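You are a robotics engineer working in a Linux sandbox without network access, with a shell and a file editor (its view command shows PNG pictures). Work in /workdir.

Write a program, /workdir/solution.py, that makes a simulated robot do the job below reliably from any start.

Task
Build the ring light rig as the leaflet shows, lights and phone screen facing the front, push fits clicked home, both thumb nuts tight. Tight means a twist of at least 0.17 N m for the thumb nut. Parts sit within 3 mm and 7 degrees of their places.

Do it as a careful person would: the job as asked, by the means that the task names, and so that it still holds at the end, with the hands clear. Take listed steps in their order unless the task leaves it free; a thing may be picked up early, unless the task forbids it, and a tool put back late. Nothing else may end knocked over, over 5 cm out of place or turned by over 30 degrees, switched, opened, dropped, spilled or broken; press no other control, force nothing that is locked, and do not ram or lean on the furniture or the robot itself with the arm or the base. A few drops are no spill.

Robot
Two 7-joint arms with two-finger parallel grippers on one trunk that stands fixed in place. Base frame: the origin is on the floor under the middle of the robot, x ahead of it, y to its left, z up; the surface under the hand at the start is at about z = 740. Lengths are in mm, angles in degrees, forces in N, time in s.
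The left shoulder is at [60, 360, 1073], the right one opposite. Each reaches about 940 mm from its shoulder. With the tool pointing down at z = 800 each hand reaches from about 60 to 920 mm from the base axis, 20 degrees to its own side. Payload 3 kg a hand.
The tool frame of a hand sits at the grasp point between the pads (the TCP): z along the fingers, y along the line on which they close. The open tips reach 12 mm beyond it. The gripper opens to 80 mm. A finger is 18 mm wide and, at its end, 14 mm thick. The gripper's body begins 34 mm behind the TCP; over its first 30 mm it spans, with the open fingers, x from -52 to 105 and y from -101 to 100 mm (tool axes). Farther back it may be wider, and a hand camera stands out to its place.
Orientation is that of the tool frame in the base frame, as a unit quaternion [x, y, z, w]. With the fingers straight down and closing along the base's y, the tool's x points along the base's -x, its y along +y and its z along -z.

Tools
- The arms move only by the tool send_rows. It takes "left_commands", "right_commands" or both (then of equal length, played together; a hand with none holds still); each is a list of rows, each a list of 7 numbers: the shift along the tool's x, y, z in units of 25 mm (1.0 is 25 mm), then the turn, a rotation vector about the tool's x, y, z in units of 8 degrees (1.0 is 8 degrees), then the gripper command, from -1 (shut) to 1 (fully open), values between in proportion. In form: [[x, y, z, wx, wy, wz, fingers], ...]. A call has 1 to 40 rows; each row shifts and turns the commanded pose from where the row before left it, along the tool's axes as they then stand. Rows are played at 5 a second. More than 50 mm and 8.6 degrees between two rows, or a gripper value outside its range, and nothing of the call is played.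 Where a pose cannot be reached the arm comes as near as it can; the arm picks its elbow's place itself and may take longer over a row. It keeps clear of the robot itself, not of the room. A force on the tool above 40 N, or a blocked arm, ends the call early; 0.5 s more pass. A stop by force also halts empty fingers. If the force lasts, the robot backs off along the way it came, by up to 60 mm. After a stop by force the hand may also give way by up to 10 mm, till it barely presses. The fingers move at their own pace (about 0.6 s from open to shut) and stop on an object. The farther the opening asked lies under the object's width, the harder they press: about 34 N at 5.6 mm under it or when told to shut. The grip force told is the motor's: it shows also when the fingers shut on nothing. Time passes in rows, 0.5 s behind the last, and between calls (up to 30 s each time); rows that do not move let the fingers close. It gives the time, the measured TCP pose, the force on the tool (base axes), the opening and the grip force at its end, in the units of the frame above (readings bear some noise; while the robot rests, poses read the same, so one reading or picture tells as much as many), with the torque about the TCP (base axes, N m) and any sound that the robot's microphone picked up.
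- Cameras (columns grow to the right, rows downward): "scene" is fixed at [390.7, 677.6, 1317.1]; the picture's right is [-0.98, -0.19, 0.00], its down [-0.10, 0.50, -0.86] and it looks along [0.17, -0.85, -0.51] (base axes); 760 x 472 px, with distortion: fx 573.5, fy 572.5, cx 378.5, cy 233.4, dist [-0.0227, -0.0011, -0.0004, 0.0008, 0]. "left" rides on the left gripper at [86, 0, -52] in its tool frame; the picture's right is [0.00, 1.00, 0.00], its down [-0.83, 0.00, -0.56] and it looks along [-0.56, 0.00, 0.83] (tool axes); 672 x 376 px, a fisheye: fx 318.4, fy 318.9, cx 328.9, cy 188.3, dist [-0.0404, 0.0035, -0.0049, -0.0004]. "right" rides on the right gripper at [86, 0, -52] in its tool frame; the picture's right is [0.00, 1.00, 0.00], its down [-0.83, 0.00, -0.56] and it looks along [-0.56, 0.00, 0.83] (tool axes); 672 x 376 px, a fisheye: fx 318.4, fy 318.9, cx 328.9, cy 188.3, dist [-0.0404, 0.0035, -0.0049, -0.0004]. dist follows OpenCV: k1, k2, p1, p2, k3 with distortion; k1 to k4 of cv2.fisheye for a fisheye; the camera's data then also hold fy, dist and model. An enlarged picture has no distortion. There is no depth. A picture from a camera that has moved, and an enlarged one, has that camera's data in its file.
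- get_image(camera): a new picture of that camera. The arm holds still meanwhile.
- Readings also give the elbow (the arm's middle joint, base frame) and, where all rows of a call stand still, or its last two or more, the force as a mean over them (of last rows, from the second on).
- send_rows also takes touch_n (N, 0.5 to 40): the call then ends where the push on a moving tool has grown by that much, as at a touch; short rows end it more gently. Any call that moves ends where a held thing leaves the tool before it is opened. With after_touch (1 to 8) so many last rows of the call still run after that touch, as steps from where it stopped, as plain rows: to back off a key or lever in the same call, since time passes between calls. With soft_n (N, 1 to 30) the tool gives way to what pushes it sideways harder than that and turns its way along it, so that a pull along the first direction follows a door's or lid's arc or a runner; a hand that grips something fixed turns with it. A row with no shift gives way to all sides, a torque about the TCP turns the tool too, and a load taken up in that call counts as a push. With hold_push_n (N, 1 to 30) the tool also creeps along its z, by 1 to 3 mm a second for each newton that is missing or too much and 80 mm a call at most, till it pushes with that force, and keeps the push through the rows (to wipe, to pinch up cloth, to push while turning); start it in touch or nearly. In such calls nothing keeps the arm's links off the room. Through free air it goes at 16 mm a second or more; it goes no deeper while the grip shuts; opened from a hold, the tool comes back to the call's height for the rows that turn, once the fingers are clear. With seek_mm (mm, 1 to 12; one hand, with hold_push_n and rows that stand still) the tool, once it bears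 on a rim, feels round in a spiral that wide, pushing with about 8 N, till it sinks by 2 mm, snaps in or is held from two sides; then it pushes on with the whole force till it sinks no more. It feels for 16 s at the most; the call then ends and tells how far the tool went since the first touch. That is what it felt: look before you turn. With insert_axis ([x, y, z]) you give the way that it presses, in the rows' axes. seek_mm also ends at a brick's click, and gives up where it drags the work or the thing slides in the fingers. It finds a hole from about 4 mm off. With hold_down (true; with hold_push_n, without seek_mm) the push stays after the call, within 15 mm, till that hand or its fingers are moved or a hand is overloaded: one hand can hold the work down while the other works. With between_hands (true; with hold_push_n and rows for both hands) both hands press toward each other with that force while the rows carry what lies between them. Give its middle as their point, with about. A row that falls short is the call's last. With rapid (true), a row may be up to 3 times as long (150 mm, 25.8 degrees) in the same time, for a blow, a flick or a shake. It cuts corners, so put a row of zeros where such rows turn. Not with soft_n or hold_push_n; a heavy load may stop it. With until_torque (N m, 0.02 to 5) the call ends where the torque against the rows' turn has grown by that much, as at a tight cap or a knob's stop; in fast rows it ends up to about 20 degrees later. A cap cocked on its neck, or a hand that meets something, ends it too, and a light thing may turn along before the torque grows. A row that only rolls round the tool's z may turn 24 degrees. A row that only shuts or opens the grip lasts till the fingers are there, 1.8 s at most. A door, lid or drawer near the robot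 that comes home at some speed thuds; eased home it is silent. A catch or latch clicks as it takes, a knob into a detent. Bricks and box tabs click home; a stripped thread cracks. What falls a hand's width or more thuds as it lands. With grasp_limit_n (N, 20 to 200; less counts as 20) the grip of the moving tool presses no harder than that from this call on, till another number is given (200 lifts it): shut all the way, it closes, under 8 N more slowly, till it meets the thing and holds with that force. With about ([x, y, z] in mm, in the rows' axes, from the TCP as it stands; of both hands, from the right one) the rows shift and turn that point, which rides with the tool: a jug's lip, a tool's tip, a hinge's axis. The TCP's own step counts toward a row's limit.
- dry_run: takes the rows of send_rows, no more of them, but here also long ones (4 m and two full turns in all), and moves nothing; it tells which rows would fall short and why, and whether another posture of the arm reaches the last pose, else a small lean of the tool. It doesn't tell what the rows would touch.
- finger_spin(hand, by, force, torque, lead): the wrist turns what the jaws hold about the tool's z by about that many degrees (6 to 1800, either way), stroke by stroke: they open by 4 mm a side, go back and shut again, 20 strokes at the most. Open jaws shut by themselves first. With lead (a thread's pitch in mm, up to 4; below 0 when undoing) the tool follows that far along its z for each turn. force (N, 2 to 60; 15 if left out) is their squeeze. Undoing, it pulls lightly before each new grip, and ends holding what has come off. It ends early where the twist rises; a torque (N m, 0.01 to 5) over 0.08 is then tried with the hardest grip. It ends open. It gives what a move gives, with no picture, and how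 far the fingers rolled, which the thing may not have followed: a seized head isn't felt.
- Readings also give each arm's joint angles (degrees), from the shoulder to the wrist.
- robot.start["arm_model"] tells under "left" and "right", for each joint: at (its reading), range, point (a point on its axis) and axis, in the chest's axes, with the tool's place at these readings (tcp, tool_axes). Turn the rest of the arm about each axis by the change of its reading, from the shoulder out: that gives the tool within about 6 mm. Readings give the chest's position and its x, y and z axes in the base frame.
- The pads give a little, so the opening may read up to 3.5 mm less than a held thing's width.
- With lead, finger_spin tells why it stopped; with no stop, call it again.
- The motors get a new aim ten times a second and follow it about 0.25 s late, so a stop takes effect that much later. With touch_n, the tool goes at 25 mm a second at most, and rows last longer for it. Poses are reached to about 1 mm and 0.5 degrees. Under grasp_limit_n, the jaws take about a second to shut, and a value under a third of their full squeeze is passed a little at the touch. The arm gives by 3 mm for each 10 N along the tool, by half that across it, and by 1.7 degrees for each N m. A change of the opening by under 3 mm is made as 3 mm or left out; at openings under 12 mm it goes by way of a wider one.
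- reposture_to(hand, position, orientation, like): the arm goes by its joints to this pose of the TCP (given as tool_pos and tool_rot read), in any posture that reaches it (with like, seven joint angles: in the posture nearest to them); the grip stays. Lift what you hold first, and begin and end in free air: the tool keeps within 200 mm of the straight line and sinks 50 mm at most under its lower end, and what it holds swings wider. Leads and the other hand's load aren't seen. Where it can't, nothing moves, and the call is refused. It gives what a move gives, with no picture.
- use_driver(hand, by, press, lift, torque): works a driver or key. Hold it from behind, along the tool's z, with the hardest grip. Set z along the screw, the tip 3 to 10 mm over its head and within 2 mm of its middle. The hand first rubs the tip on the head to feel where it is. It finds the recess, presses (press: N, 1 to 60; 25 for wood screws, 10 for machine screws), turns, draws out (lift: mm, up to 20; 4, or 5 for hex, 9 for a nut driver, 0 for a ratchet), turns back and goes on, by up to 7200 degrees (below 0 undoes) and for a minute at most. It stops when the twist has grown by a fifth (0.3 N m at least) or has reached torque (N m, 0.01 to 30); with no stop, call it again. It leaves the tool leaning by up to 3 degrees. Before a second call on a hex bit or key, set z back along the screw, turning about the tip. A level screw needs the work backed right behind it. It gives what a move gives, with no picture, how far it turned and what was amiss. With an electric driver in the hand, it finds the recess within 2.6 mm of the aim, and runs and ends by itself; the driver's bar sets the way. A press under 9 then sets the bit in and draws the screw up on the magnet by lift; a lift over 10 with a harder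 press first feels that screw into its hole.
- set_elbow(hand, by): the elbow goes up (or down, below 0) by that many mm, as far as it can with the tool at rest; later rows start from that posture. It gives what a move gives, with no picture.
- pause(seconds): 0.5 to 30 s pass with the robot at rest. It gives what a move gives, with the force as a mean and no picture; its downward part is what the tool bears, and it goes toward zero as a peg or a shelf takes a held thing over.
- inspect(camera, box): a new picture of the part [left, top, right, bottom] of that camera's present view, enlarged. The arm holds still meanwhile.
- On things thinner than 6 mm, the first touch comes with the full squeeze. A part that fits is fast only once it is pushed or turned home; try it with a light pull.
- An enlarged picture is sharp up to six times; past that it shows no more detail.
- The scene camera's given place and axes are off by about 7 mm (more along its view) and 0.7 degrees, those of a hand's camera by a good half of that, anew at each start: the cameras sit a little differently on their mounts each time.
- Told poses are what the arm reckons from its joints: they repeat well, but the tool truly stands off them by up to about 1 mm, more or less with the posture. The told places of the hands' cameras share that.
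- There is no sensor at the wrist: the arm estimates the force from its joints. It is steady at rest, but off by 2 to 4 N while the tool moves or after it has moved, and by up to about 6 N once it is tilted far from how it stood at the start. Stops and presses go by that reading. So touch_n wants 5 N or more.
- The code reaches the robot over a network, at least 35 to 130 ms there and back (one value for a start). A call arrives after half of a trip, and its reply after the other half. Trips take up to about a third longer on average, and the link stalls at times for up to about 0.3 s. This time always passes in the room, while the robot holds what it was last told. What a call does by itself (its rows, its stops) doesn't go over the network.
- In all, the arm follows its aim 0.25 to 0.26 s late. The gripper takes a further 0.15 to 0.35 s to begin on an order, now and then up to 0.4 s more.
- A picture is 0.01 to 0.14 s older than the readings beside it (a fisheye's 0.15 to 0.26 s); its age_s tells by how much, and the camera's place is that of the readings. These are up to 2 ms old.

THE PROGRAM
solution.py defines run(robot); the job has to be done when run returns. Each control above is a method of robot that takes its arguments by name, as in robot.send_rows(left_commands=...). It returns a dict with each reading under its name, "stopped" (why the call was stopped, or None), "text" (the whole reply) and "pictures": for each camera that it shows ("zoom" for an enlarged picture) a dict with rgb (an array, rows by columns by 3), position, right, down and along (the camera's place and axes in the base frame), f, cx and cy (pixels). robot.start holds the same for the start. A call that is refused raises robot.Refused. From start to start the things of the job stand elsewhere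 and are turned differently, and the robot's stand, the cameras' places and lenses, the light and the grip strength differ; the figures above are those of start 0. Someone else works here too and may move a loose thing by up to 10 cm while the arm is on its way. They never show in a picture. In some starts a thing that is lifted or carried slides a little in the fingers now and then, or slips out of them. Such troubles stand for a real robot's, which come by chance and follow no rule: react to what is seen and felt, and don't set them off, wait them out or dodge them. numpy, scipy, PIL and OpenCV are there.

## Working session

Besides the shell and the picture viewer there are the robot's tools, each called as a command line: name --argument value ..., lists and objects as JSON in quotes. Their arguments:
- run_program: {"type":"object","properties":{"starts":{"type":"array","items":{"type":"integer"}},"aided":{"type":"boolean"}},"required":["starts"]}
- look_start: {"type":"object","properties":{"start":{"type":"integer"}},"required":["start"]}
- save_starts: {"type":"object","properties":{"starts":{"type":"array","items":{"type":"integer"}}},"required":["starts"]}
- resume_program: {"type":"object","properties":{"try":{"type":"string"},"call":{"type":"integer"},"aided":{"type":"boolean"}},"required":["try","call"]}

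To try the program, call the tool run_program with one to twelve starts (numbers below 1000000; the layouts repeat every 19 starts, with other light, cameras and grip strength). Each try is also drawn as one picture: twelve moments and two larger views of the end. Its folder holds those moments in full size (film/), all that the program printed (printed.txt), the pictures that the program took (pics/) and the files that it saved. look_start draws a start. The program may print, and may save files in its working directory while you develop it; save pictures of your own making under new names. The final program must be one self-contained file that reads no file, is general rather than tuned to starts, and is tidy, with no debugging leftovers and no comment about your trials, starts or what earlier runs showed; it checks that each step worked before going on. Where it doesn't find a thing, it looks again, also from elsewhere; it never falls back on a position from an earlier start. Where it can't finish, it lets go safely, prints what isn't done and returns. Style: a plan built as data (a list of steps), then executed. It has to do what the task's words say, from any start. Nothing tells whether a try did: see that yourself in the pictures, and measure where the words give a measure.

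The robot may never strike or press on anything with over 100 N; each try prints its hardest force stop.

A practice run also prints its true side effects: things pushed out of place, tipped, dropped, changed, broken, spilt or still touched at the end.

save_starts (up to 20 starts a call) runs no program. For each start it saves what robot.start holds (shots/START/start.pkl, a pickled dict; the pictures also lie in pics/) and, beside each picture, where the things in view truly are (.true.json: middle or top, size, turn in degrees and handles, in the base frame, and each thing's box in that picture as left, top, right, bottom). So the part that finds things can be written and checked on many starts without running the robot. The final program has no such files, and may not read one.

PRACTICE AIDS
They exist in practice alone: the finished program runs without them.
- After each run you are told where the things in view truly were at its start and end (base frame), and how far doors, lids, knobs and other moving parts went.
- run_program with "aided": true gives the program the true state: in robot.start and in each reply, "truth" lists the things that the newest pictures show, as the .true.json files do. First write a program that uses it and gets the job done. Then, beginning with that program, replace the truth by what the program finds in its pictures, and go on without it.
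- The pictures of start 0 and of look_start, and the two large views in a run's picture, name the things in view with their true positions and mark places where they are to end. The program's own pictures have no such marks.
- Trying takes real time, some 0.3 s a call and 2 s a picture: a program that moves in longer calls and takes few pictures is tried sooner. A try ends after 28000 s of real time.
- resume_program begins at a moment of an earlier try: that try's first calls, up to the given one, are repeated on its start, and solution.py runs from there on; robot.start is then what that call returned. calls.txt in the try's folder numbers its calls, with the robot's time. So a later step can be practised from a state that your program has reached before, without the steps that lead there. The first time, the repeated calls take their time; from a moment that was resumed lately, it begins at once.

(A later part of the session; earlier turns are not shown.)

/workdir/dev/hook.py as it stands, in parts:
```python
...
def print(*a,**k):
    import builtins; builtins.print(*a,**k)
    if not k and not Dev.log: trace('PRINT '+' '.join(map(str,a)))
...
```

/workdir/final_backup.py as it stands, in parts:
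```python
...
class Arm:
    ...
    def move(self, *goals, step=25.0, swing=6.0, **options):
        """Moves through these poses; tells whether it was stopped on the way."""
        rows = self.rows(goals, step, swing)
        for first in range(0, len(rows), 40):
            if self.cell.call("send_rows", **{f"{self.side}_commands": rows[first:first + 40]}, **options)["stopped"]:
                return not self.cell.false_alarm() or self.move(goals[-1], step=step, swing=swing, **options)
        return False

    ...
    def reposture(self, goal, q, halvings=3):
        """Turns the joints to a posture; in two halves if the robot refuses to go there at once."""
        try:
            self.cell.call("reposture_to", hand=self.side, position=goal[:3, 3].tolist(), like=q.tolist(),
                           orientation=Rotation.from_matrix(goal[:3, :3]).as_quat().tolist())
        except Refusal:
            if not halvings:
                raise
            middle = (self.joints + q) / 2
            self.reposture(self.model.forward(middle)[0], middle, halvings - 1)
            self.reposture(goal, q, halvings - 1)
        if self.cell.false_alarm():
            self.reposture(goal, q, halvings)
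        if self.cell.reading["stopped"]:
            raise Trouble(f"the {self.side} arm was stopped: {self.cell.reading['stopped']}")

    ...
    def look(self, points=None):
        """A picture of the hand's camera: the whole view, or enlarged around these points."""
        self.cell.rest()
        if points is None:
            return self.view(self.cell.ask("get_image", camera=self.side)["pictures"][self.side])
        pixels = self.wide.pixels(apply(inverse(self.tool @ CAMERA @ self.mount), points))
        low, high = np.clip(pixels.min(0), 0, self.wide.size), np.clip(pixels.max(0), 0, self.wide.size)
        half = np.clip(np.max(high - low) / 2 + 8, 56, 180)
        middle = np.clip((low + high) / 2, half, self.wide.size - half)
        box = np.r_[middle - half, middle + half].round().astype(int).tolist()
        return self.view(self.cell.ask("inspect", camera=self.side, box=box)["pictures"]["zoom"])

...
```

View /workdir/runs/048_start202/film.png

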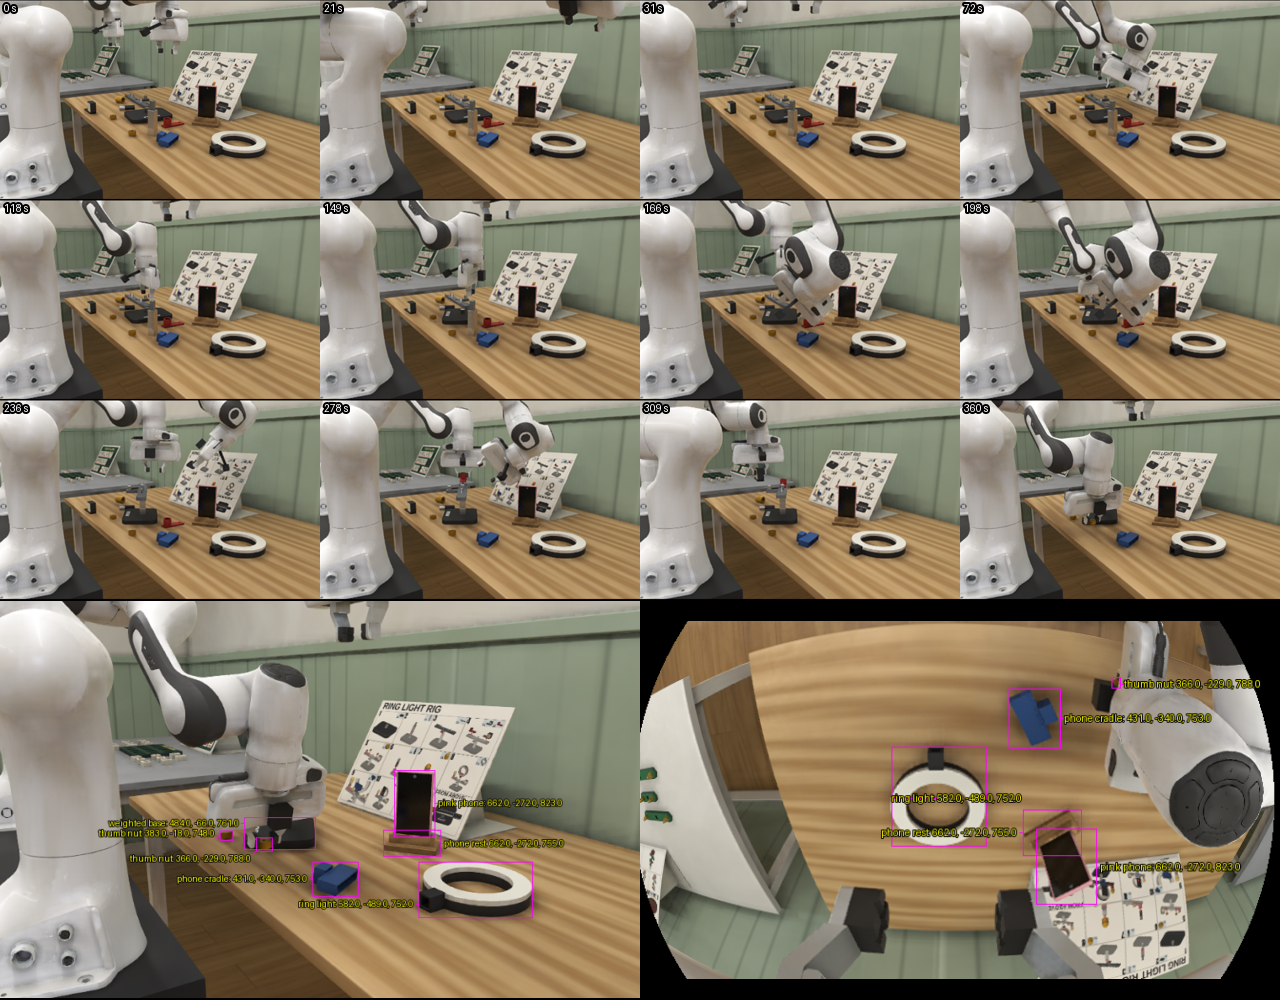

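View /workdir/runs/048_start194/film.png

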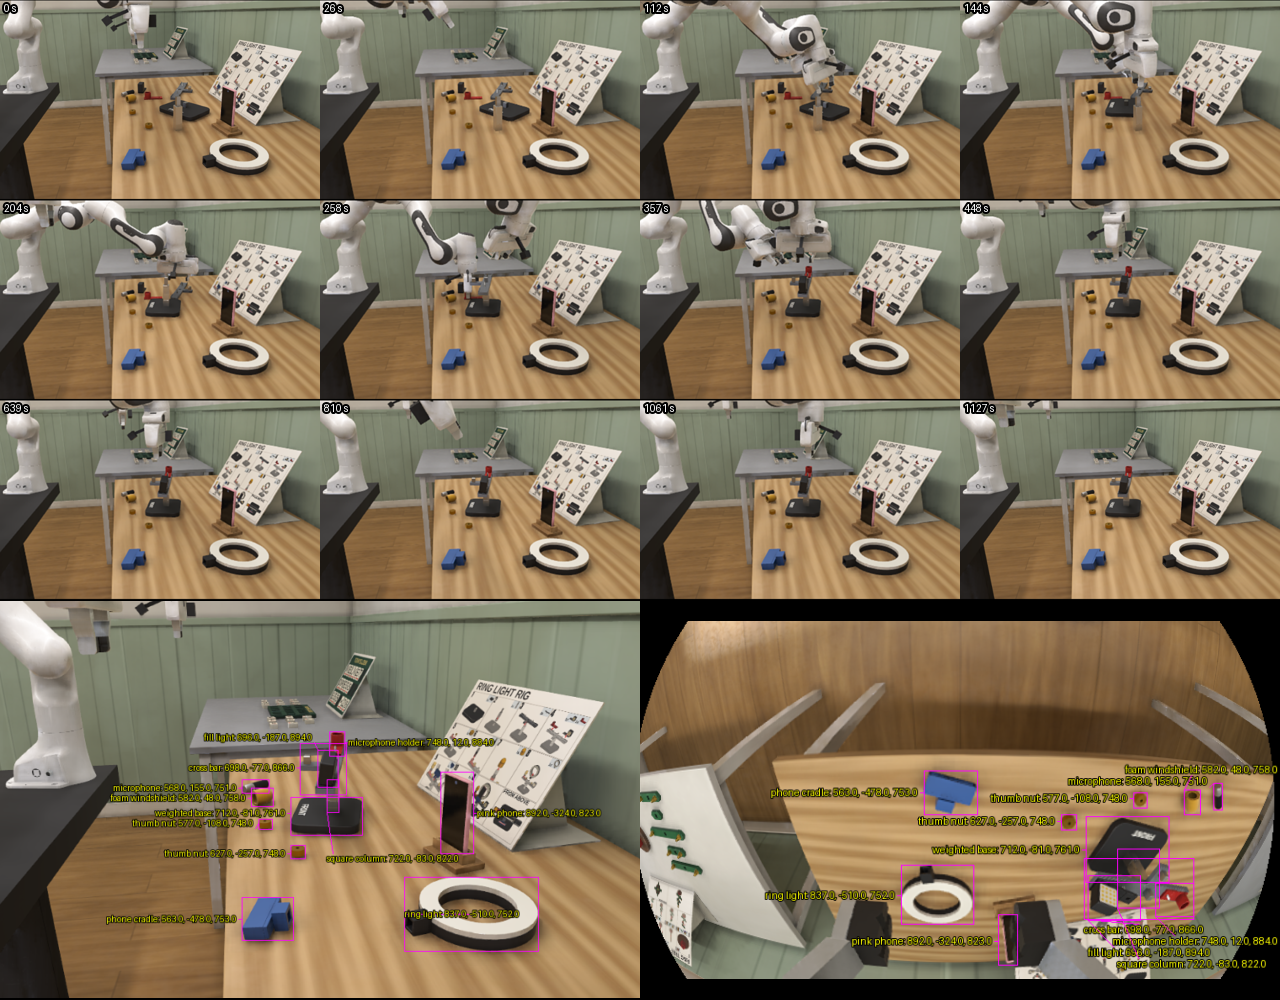

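```bash
cd /workdir && stat -c '%y' runs/048_start*/printed.txt | cut -c12-19 | sort | tail -1; tail -22 runs/048_start202/calls.txt | tr '\n' ';'; echo; echo; awk '$2>330 && $2<700' runs/048_start194/calls.txt | sed 's/ s / /; s/send_rows/rows/; s/reposture_to/rep/; s/get_image/img/; s/inspect/zoom/' | tr '\n' ';'; echo; ls runs/048_start194/pics | grep png | awk -F_ '$1>190 && $1<420' | sed 's/.png//' | tr '\n' ' '; cat src/65_looking.py
```

```text
17:26:29
192 326.6 s send_rows;193 327.6 s pause;194 328.3 s send_rows;195 329.4 s pause;196 334.4 s send_rows;197 335.3 s send_rows;198 336.8 s send_rows;199 337.9 s pause;200 337.9 s inspect;201 338.0 s inspect;202 338.1 s get_image;203 338.1 s get_image;204 343.4 s reposture_to;205 348.5 s reposture_to;206 349.7 s reposture_to;207 351.6 s reposture_to;208 353.1 s send_rows;209 354.1 s pause;210 354.1 s inspect;211 357.8 s send_rows;212 358.9 s send_rows;213 360.3 s send_rows;

194 330.2 rows;195 331.3 pause;196 331.4 zoom;197 331.5 zoom;198 331.6 img;199 331.7 img;200 334.6 rows;201 335.7 pause;202 338.3 rows;203 341.6 rows;204 342.6 rows;205 344.1 rows;206 345.2 pause;207 345.3 zoom;208 345.4 zoom;209 345.5 img;210 345.6 img;211 357.4 rep;212 358.7 rows;213 362.6 rep;214 364.3 rows;215 371.6 rows;216 374.0 rows;217 376.6 rows;218 377.9 rows;219 379.0 pause;220 379.1 zoom;221 379.2 zoom;222 379.3 img;223 379.4 img;224 391.2 rep;225 392.4 rows;226 393.4 pause;227 393.5 zoom;228 393.9 img;229 399.6 rep;230 401.6 rep;231 403.4 rep;232 405.1 rep;233 408.0 rep;234 410.8 rep;235 411.8 pause;236 411.9 img;237 414.5 rep;238 417.1 rep;239 418.1 pause;240 418.2 img;241 421.3 rep;242 424.3 rep;243 425.4 pause;244 425.4 img;245 428.4 rep;246 429.5 pause;247 429.6 img;248 432.0 rep;249 434.3 rep;250 435.3 pause;251 435.4 img;252 448.3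 rep;253 449.4 pause;254 449.5 img;255 452.7 rep;256 455.6 rep;257 456.7 pause;258 456.7 img;259 473.6 rep;260 475.9 rep;261 477.8 rep;262 478.9 pause;263 479.0 img;264 481.1 rep;265 482.2 pause;266 482.2 img;267 485.0 rep;268 486.1 pause;269 486.1 img;270 504.0 rep;271 505.6 rep;272 506.7 pause;273 506.8 img;274 510.0 rep;275 513.6 rep;276 514.7 pause;277 514.8 img;278 536.4 rep;279 538.7 rep;280 541.1 rep;281 544.0 rep;282 546.8 rep;283 547.9 pause;284 548.0 img;285 551.3 rep;286 553.8 rep;287 554.9 pause;288 555.0 img;289 558.0 rep;290 561.0 rep;291 562.1 pause;292 562.2 img;293 565.1 rep;294 566.2 pause;295 566.3 img;296 568.7 rep;297 571.1 rep;298 572.2 pause;299 572.3 img;300 584.3 rep;301 585.3 pause;302 585.4 img;303 588.6 rep;304 591.5 rep;305 592.6 pause;306 592.7 img;307 606.1 rep;308 608.4 rep;309 610.4 rep;310 611.4 pause;311 611.5 img;312 613.6 rep;313 614.6 pause;314 614.7 img;315 617.5 rep;316 618.5 pause;317 618.6 img;318 636.0 rep;319 637.6 rep;320 638.7 pause;321 638.8 img;322 642.0 rep;323 645.0 rep;324 646.1 pause;325 646.2 img;326 665.9 rep;327 668.4 rep;328 670.7 rep;329 673.5 rep;330 676.3 rep;331 677.4 pause;332 677.5 img;333 680.8 rep;334 683.4 rep;335 684.4 pause;336 684.5 img;337 687.6 rep;338 690.5 rep;339 691.6 pause;340 691.7 img;341 694.6 rep;342 695.7 pause;343 695.8 img;344 698.2 rep;
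193_zoom 194_zoom 195_left 196_right 205_zoom 216_zoom 217_zoom 218_left 219_right 224_zoom 225_zoom 226_left 227_right 236_zoom 237_zoom 238_left 239_right 251_zoom 252_zoom 253_left 254_right 258_zoom 259_right 268_right 272_left 277_left 280_right 284_right 288_right 292_right 298_left 301_right 304_left 309_right 313_right 321_right 325_left 329_left 333_right 337_right 340_right 344_right 350_left 353_right 356_left 361_right 365_right 373_right 377_left 381_left 384_right 388_right 392_right 396_right 401_left 404_right 407_left 412_right 416_right # ---------------------------------------------------------------------------------------------
# Looking
# ---------------------------------------------------------------------------------------------

# Hand, the camera's position, the spot it looks at, and where the bottom of its picture points.
LOOKOUTS = [
    ("right", (620, -580, 1190), (590, -480, TABLE), -X),
    ("left", (620, 230, 1190), (590, 100, TABLE), -X),
    ("left", (300, 150, 1190), (600, 80, TABLE), X),
    ("right", (620, -200, 1190), (610, -220, TABLE), -X),
    ("right", (300, -400, 1190), (660, -330, TABLE), X),
]
MORE_LOOKOUTS = [
    ("left", (480, 0, 1170), (780, -100, TABLE), X),
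    ("right", (480, -600, 1120), (780, -500, TABLE), X),
    ("left", (480, 400, 1120), (760, 250, TABLE), X),
]
SUPPORT, GOOD_SUPPORT = 0.25, 0.45
STEADY = ("base", "column", "ring light")

# Parts of the rig on which a fallen thing may lie: at what heights, and before which colours it is then seen.
FLOORS = [("base", (20,), ("iron",)), ("cross bar", (12, 18), ("iron", "grey", "red", "black"))]


def look_from(cell, lookouts):
    views = []
    for side, position, spot, down in lookouts:
        arm = cell.arms[SIDES.index(side)]
        tool = pose(position, axes(np.subtract(spot, position), down)) @ inverse(CAMERA)
        try:
            travel(arm, tool, arm.model.postures([tool])[0][0])
        except Trouble as trouble:
            print(f"A look is left out: {trouble}")
        views.append(arm.look())
    return views


def calibrate(cell, views, reach, spread=10.0):
    """Fits all that was found, and the hand cameras' mounts, to the views; gives the views corrected."""
    things = [thing for thing in cell.placed() if thing.kind.pinches]
    guesses = [lying(thing.kind, thing.pose, spread) for thing in things]
    result = fit(guesses, views, cell.shapes(things), reach, (0.5, 0.05), (4, 0.5))
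    for thing, T in zip(things, result.poses):
        thing.pose = levelled(T, thing.pose, thing.kind.shape.middle)
    for arm, twist in zip(cell.arms, result.mounts):
        arm.mount = arm.mount @ from_twist(twist)
    return [view.moved(result.mounts[SIDES.index(view.side)]) for view in views]


def close_looks(eye, thing):
    """Two pictures from near above a thing, with the camera turned differently."""
    views, focus = [], apply(thing.pose, thing.kind.shape.middle)
    for _ in range(2):
        found = vantages(eye, focus, (55, 75), (190, 230))
        across = (found.tool @ CAMERA)[:, :3, 0]
        cost = found.camera[:, 2] / 100 + sum(4 * across @ view.camera[:3, 0] for view in views)
        take_up(eye, found, cost + blindness(eye, found, focus, [thing]))
        views.append(eye.look())
    return views


def step_of(thing):
    return next((step for step in PLAN if step.part == thing.name), Step(None, thing.name))


def seats(cell, thing):
    """The poses in which a part would stand on its peg, stud or socket, if that is on the rig."""
    step = step_of(thing)
    if not step.host or not cell.things[step.host].mounted:
        return []
    return [cell.things[step.host].pose @ shift(*step.seat) @ shift(z=z) for z in range(0, step.depth, 4)]


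def on_top(search, floor, height, area):
    """The likeliest poses, within the area, of a thing that lies at this height on a part of the rig."""
    shape = floor.kind.shape
    poses = search.candidates(np.clip(near(floor, shape.radius), *area), floor.pose[2, 3] + height)
    weights = [apply(inverse(floor.pose) @ T, search.kind.weight_at)[:2] for T in poses]
    return [T for T, xy in zip(poses, weights) if floor.kind.hull.distance(np.array([[*xy, 1]]))[0] < 1]


def find(cell, thing, views, area=None, shake=(1, 0.15), ghosts=()):
    """Searches the views for a thing that lies on the table or on the rig, or has fallen onto its seat. Ghosts are
    poses in which it was seen by mistake."""
    known = cell.shapes([thing]) + [(thing.kind.hull, T) for T in ghosts]
    area, seated = cell.table if area is None else np.clip(area, *cell.table), seats(cell, thing)
    search = Search(thing.kind, views, known, cell.table, ("grey", "black"))
    found = search.best(search.candidates(area) + seated, 10, shake)
    for name, heights, backdrop in FLOORS:
        if cell.things[name].mounted and name != thing.name:
            search = Search(thing.kind, views, known, cell.table, ("grey", "black"), backdrop)
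            poses = [T for height in heights for T in on_top(search, cell.things[name], height, area)]
            found = search.best(poses + [found] * (found is not None) + seated, 10, shake) if poses else found
    thing.pose = found
    thing.mounted = found is not None and alike(found, [thing.kind.twin(T, found) for T in seated], 16)
    if thing.name == "phone" and found is not None and found[2, 2] > 0.9 and not thing.mounted:
        cell.things["phone rest"].pose = found @ shift(z=TABLE - found[2, 3])


def look_closer(eye, thing):
    """Finds a thing anew from near above where it seems to be; if it does not lie flat, as it leans."""
    cell, area, views = eye.cell, near(thing, 120), close_looks(eye, thing)
    search = Search(thing.kind, views, cell.shapes([thing]), cell.table, ("grey", "black"))
    find(cell, thing, views, area)
    if thing.pose is None or not thing.mounted and search.settle(thing.pose, 5)[1] < GOOD_SUPPORT:
        leaning = search.best(search.tipped(search.candidates(np.clip(area, *cell.table))), 5, least=GOOD_SUPPORT)
        thing.pose = thing.pose if leaning is None else leaning
    trace_look(cell, views, [thing], [thing.pose], "closer")  # dev


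def recover(cell, thing, views):
    """Searches views from afar for a lost thing, until a closer look bears out what they show."""
    ghosts = []
    while thing.pose is None and len(ghosts) < 3:
        find(cell, thing, views, ghosts=ghosts)
        if thing.pose is None:
            return
        ghosts.append(thing.pose)
        eye = min(cell.arms, key=lambda arm: (bool(arm.load), abs(arm.model.shoulder[1] - thing.pose[1, 3])))
        look_closer(eye, thing)


def near(thing, reach):
    """The area within this reach of a thing's middle."""
    return apply(thing.pose, thing.kind.shape.middle)[:2] + np.array([[-reach], [reach]])


def explore(cell, step):
    """Finds the table and all things on it, the large ones first, and calibrates the hand cameras on them."""
    views = look_from(cell, LOOKOUTS)
    for arm in cell.arms:
        arm.wood = np.mean([view.wood for view in views if view.side == arm.side], 0)
    cell.table = find_table(views)
    for more in ([], MORE_LOOKOUTS):
        if cell.missing():
            views += look_from(cell, more)
        for thing in cell.missing():
            find(cell, thing, views, shake=(1, 0.15) if cell.placed() else (3, 0.4))
            if thing.name in ("base", "cross bar") and thing.pose is not None:
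                views = calibrate(cell, views, 10)
    if cell.missing():
        raise Trouble("not found: " + ", ".join(thing.name for thing in cell.missing()))
    calibrate(cell, views, 4)
    cell.unexplored = []
    trace_survey(cell, views)  # dev
    views = []
    for eye, landmark in zip(cell.arms, ("cross bar", "base")):
        views += close_looks(eye, cell.things[landmark])
    calibrate(cell, views, 8, spread=2.0)
    trace_survey(cell, views)  # dev


def still_there(cell, thing, views):
    """A thing's pose if the views bear it out, else None."""
    if not thing.mounted:
        return Search(thing.kind, views, cell.shapes([thing]), cell.table).best([thing.pose], 4, least=0.33)
    (votes,), (shown,) = Search(thing.kind, views, [], cell.table).votes(thing.pose[None], 3000)
    return thing.pose if votes >= 0.1 * shown else None


def look_around(cell):
    """Finds what is lost, what has fallen off the rig, and whatever else no longer lies where it did. A loose thing
    that shows nowhere counts as hidden where it lay, until it is needed."""
    views, rig, cell.thudded = [], cell.rig(), False
    for lookouts in (LOOKOUTS, MORE_LOOKOUTS):
        views += look_from(cell, lookouts)
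        for thing in cell.missing() + cell.placed():
            if thing.kind.pinches and not (thing.clicked or thing.captive or cell.holder(thing)):
                hidden = None if thing.mounted else thing.pose
                thing.pose = None if thing.pose is None else still_there(cell, thing, views)
                thing.mounted &= thing.pose is not None
                recover(cell, thing, views)
                thing.pose = hidden if thing.pose is None else thing.pose
        trace_survey(cell, views)  # dev
        if not cell.missing():
            break
    if cell.missing():
        raise Trouble("not found: " + ", ".join(thing.name for thing in cell.missing()))
    if not all(thing.mounted for thing in rig):
        raise Trouble("a part has come off the rig")


def around(thing, margin=10.0):
    """The corners of a box around a thing."""
    shape = thing.kind.shape
    return apply(thing.pose, np.array(list(itertools.product(*zip(shape.low - margin, shape.high + margin)))))


def locate(arm, thing):
    """Measures a loose thing before the hand, and searches if it is gone. Tells whether it lay where expected."""
    cell, before = arm.cell, thing.pose
    view, middle = arm.look(around(thing)), pose(thing.kind.shape.middle)
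    turned_over = [before @ middle @ turn(X, 180) @ inverse(middle)] * thing.kind.round
    search = Search(thing.kind, [view], cell.shapes([thing]), cell.table)
    found = search.best([before, *turned_over], 5, (0.5, 0.05), 0.47)
    trace_look(cell, [view], [thing], [found], "locate")  # dev
    if found is not None and alike(found, [before, *turned_over], 7):
        thing.pose = found
        return alike(found, [before], 7)
    views = [view, arm.look()]
    find(cell, thing, views, near(thing, 170))
    trace_look(cell, views, [thing], [thing.pose], "search")  # dev
    if thing.pose is not None and not alike(thing.kind.twin(thing.pose, before), [before], 20):
        look_closer(arm, thing)
    if thing.pose is None:
        raise Trouble(f"the {thing.name} is no longer where it was")
    thing.pose = thing.kind.twin(thing.pose, before)
    return alike(thing.pose, [before], 7)


def in_fingers(arm, spread, T=None):
    """The guess that the load is about at this pose, or where it was, but for sliding between the pads.
    The pose of a soft load includes how the pads squash it."""
    kind, T = arm.load.kind, arm.load.pose if T is None else T
    squash = np.diag([1, min((arm.width + 0.7) / kind.pinches[0].width, 1) if kind.soft else 1, 1, 1])
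    squashed = arm.tool @ squash @ inverse(arm.tool) @ T
    return Guess(kind.shape, squashed, arm.tool, np.array([spread, 0.6, spread, 1, spread, 1]))


def unsquashed(T):
    return pose(T[:3, 3], axes(T[:3, 2], T[:3, 1]))


def both_look(cell, points):
    return [arm.look(points) for arm in cell.arms]


def cube(centre, half):
    return centre + half * np.array(list(itertools.product((-1, 1), repeat=3)))


def move_rig(cell, move):
    for thing in cell.rig():
        thing.pose = move @ thing.pose


def find_rig(cell, views):
    """Searches for the base near where it was, and moves the whole rig along."""
    base = cell.things["base"]
    search = Search(base.kind, views, cell.shapes(cell.rig()), cell.table)
    found = search.best(search.candidates(near(base, 170)), 10)
    if found is not None and max(apart(found, base.pose)) > 5:
        move_rig(cell, found @ inverse(base.pose))


def fit_on_rig(cell, views, part, guesses, host, reach):
    """Fits a part, from the best of some guesses, and its host. The rig is first fitted as one body, with the cross
    bar rocked this way and that, for it has play on the column; then the host is let loose a little."""
    rig, bar = cell.rig([part]), cell.things["cross bar"]
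    loose, wholes = cell.shapes(rig + [part]), []
    for angle in (0, -1.4, 1.4, -2.8, 2.8) if bar in rig else (0,):
        rock = bar.pose @ turn(Y, angle) @ inverse(bar.pose)
        shapes = [(thing.kind.shape, thing.pose if thing.name in STEADY else rock @ thing.pose) for thing in rig]
        wholes.append(Guess(*shapes.pop(rig.index(host)), host.pose, np.array([3, 3, 0.5, 0.2, 0.2, 2]), shapes))
    whole = max(wholes, key=lambda body: fit([guesses[0], body], views, loose, reach).support[1])
    fits = [(guess, fit([guess, whole], views, loose, reach)) for guess in guesses]
    guess, first = max(fits, key=lambda pair: pair[1].support[0])
    move = first.poses[1] @ inverse(whole.pose)
    tilt = 1.0 if host is bar else 0.05
    middle = first.poses[1] @ pose(host.kind.shape.middle)
    alone = Guess(host.kind.shape, first.poses[1], middle, np.array([1, 1, 1, tilt, tilt, 1]))
    riders = [(shape, move @ T) for shape, T in whole.riders]
    result = fit([guess._replace(pose=first.poses[0]), alone], views, loose + riders, 3)
    trace_look(cell, views, [part, host], result.poses, f"fit {first.support.round(2)} {result.support.round(2)}")  # dev
    if result.support[1] > SUPPORT:
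        move_rig(cell, levelled(move @ host.pose, host.pose) @ inverse(host.pose))
    return result


def slides(arm, views):
    """Guesses at how the load may have slid and turned, without leaving the pads."""
    search = Search(arm.load.kind, views, arm.cell.shapes([arm.load]), arm.cell.table)
    starts = np.array([arm.tool @ shift(x, 0, z) @ turn(Y, angle)
                       for x in (-6, 6) for z in (-6, 6) for angle in range(-60, 61, 20)])
    poses = search.climb(starts @ inverse(arm.grasp), starts, np.eye(6)[[0, 2, 4]])
    poses = poses[arm.load.kind.hull.distance((inverse(poses) @ arm.tool)[:, :3, 3]) < 12]
    return [in_fingers(arm, 6, T) for T in poses[search.leading(poses, 4)]] if len(poses) else []


def measure(arm, host, focus, reach):
    """Measures with both cameras how the load sits in the fingers; gives the host's pose as it is now."""
    cell, load = arm.cell, arm.load
    views = both_look(cell, np.vstack([cube(focus, 40), cube(arm.tool[:3, 3], 10)])) + both_look(cell, None)
    result = fit_on_rig(cell, views, load, [in_fingers(arm, 4)], host, reach)
    if result.support[0] < GOOD_SUPPORT:
        result = fit_on_rig(cell, views, load, [in_fingers(arm, 4), *slides(arm, views)], host, reach)
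    arm.sure = result.support[0] > SUPPORT + 0.1
    if result.support[1] < SUPPORT:
        find_rig(cell, views[2:])
        raise Trouble(f"the {host.name} cannot be made out")
    if not arm.sure:
        raise Trouble(f"the {load.name} cannot be made out in the fingers")
    search, seen = Search(load.kind, views, cell.shapes([load]), cell.table), unsquashed(result.poses[0])
    load.pose = search.facing(next(iter(search.spun(seen)), seen))
    arm.grasp = inverse(load.pose) @ arm.tool
    return result.poses[1]
```

```bash
cd /workdir && cat > solution.py <<'E'
import pickle
def run(robot):
    r = robot.get_image(camera="scene")
    s = {k: v for k, v in robot.start.items()}
    pickle.dump((s, r.get("truth")), open("probe.pkl", "wb"))
    print([t for t in r.get("truth", []) if t["name"] in ("cross bar", "fill light", "microphone holder")])
E
python3 - <<'E'
from PIL import Image, ImageDraw
d='/workdir/runs/048_start194/pics/'
names=['216_zoom','217_zoom','224_zoom','225_zoom','236_zoom','237_zoom','251_zoom','252_zoom','258_zoom']
W=500
im=Image.new('RGB',(W*4,W*3))
for i,n in enumerate(names+['259_right','253_left','254_right']):
    p=Image.open(d+n+'.png').convert('RGB'); p.thumbnail((W,W))
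    ImageDraw.Draw(p).text((4,4),n,fill=(255,0,255))
    im.paste(p,((i%4)*W,(i//4)*W))
im.save('/tmp/s194.png')
E
```

```text
(no output)
```

View /tmp/s194.png

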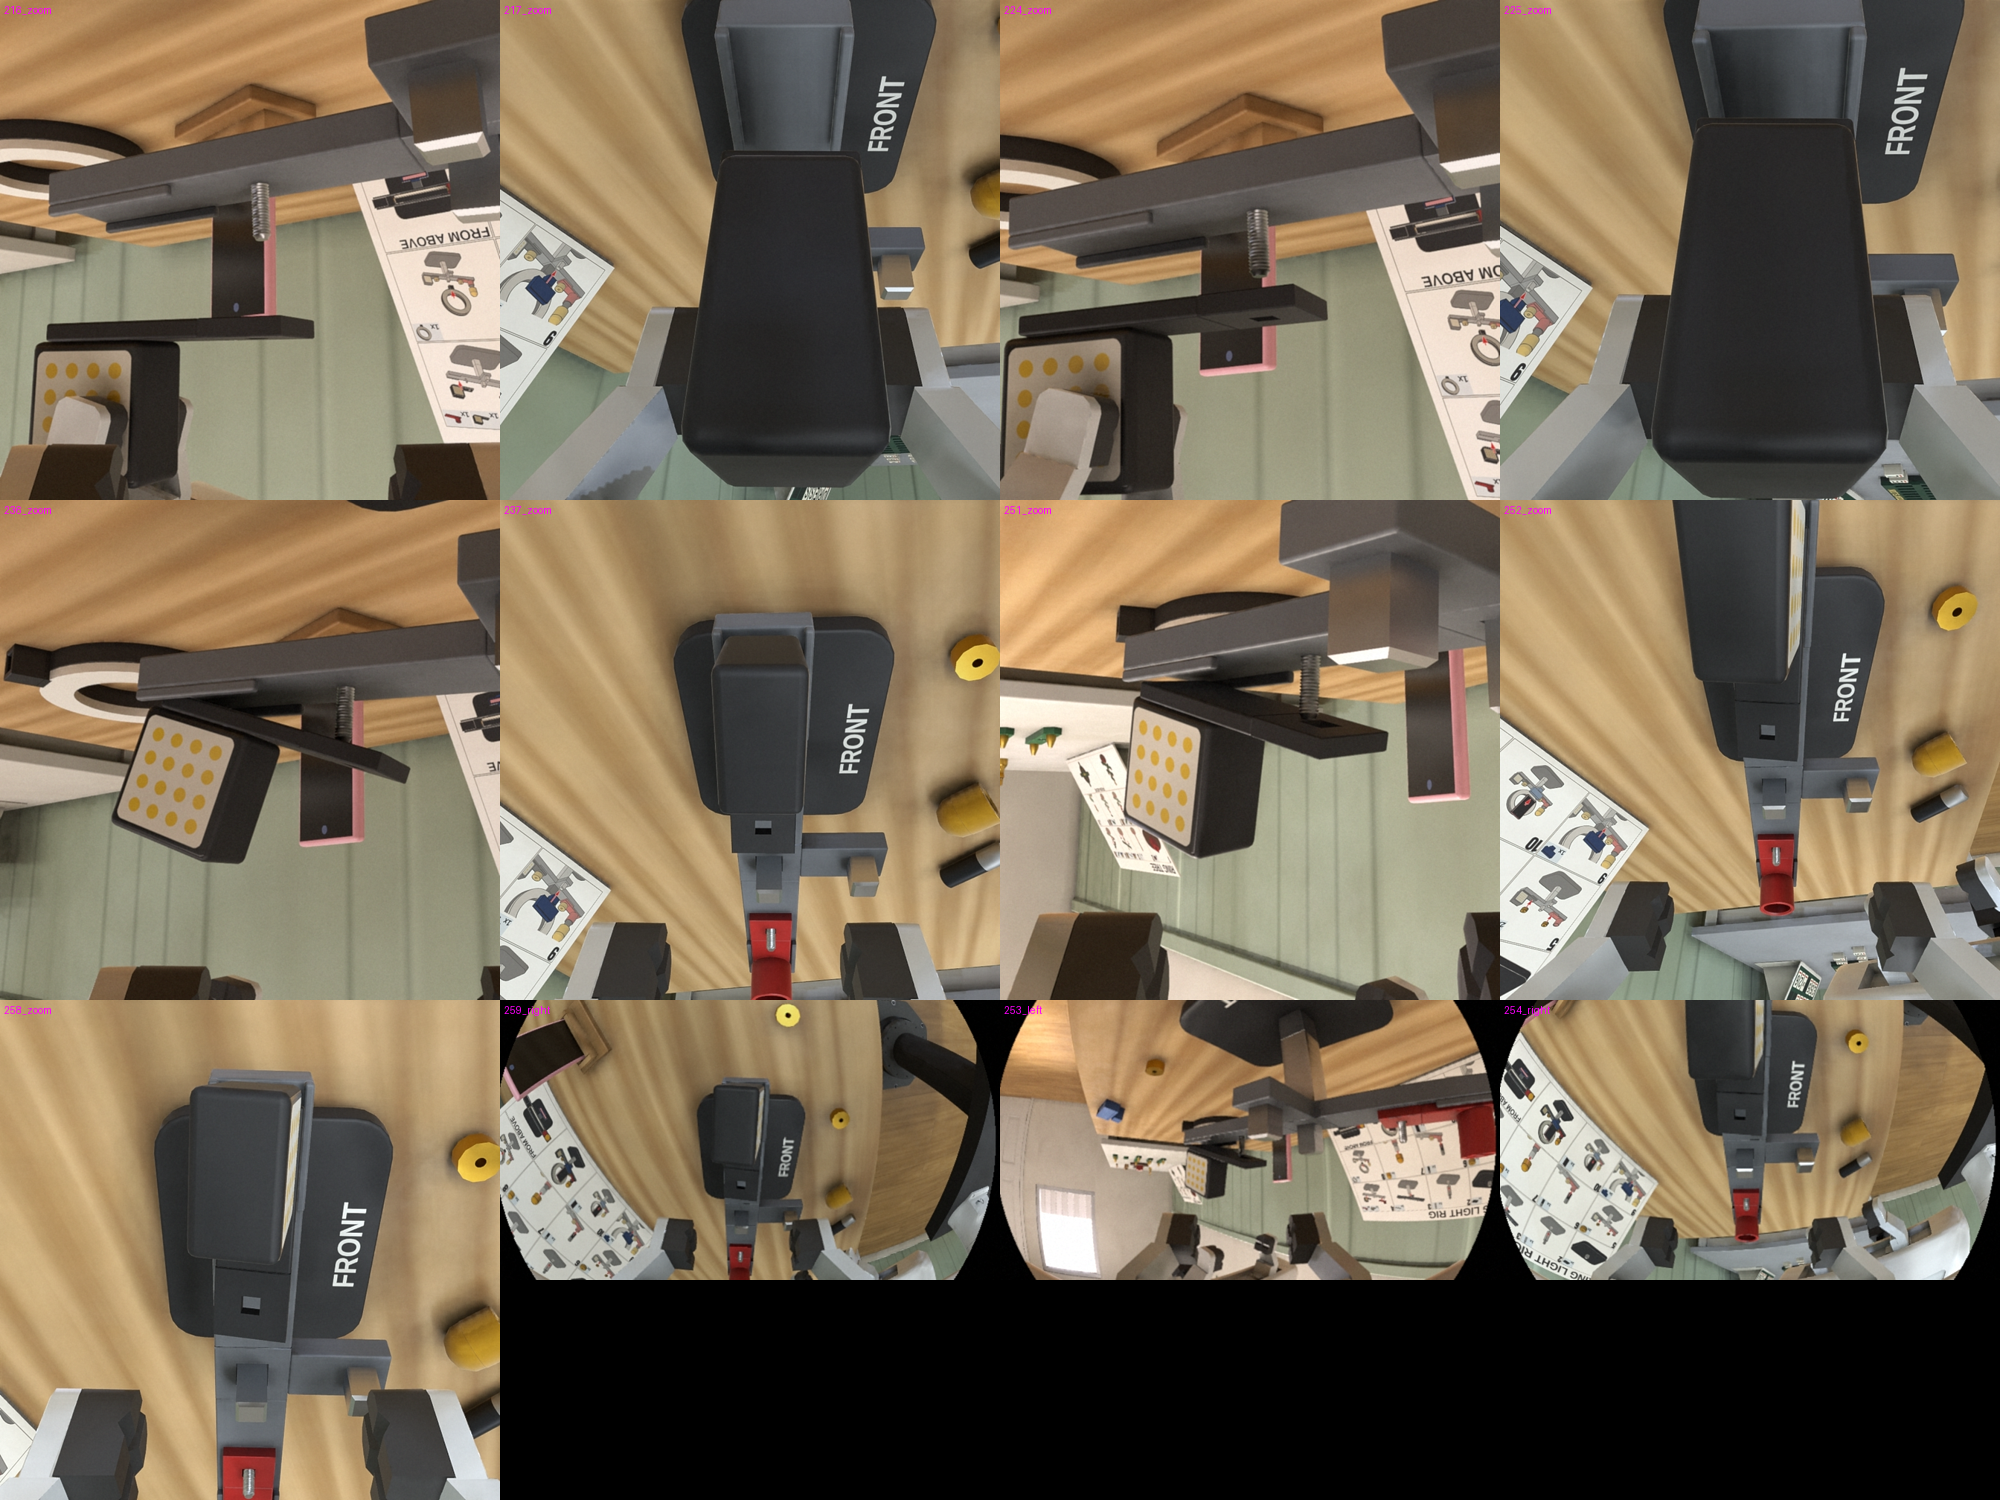

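resume_program --try "048_start202" --call 213 --aided true

```text
start 202: the program ran to its end; ended at 360 s after 1 calls; force stops 0; side effects: rl nut1 is still touched; picture: runs/049_start202/film.png
truly, at the start (base frame, mm): weighted base middle [516.0, -74.0, 761.0], turned -9.0 degrees; cross bar middle [630.0, 204.0, 756.0], turned 83.0 degrees; microphone holder middle [546.0, -215.0, 756.0], turned -1.0 degrees; fill light middle [338.0, 144.0, 766.0], turned -90.0 degrees; pink phone middle [662.0, -272.0, 823.0], turned -53.0 degrees; square column middle [428.0, -262.0, 802.0], turned -63.0 degrees; thumb nut middle [383.0, -18.0, 748.0], turned 11.0 degrees; thumb nut middle [366.0, -229.0, 748.0], turned 27.0 degrees; microphone middle [492.0, 82.0, 751.0], turned -20.0 degrees; foam windshield middle [520.0, 230.0, 758.0], turned -62.0 degrees; ring light middle [582.0, -489.0, 752.0], turned -90.0 degrees; phone cradle middle [431.0, -340.0, 753.0], turned 30.0 degrees; phone rest middle [662.0, -272.0, 755.0], turned -53.0 degrees; leaflet middle [854.0, -83.0, 873.0], turned -89.0 degrees
truly, at the end (base frame, mm): weighted base middle [484.0, -66.0, 761.0], turned -120.0 degrees; cross bar middle [472.0, -59.0, 866.0], turned -120.0 degrees; microphone holder middle [543.0, 13.0, 884.0], turned -120.0 degrees; fill light middle [441.0, -161.0, 883.0], turned -121.0 degrees; pink phone middle [662.0, -272.0, 823.0], turned -53.0 degrees; square column middle [493.0, -71.0, 822.0], turned -120.0 degrees; thumb nut middle [383.0, -18.0, 748.0], turned 11.0 degrees; thumb nut middle [366.0, -229.0, 788.0], turned 27.0 degrees; microphone middle [492.0, 82.0, 751.0], turned -20.0 degrees; foam windshield middle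 [520.0, 230.0, 758.0], turned -62.0 degrees; ring light middle [582.0, -489.0, 752.0], turned -90.0 degrees; phone cradle middle [431.0, -340.0, 753.0], turned 30.0 degrees; phone rest middle [662.0, -272.0, 755.0], turned -53.0 degrees
[{'name': 'cross bar', 'centre': [472.0, -59.0, 866.0], 'size': [290.0, 84.0, 31.0], 'yaw': -120.0, 'tilt': 3, 'foot_top_z': [843.0, 890.0]}, {'name': 'microphone holder', 'centre': [543.0, 13.0, 884.0], 'size': [88.0, 28.0, 32.0], 'yaw': -120.0, 'tilt': 3, 'foot_top_z': [866.0, 903.0]}, {'name': 'fill light', 'centre': [441.0, -161.0, 883.0], 'size': [95.0, 28.0, 52.0], 'yaw': -121.0, 'tilt': 3, 'foot_top_z': [854.0, 912.0]}]
```

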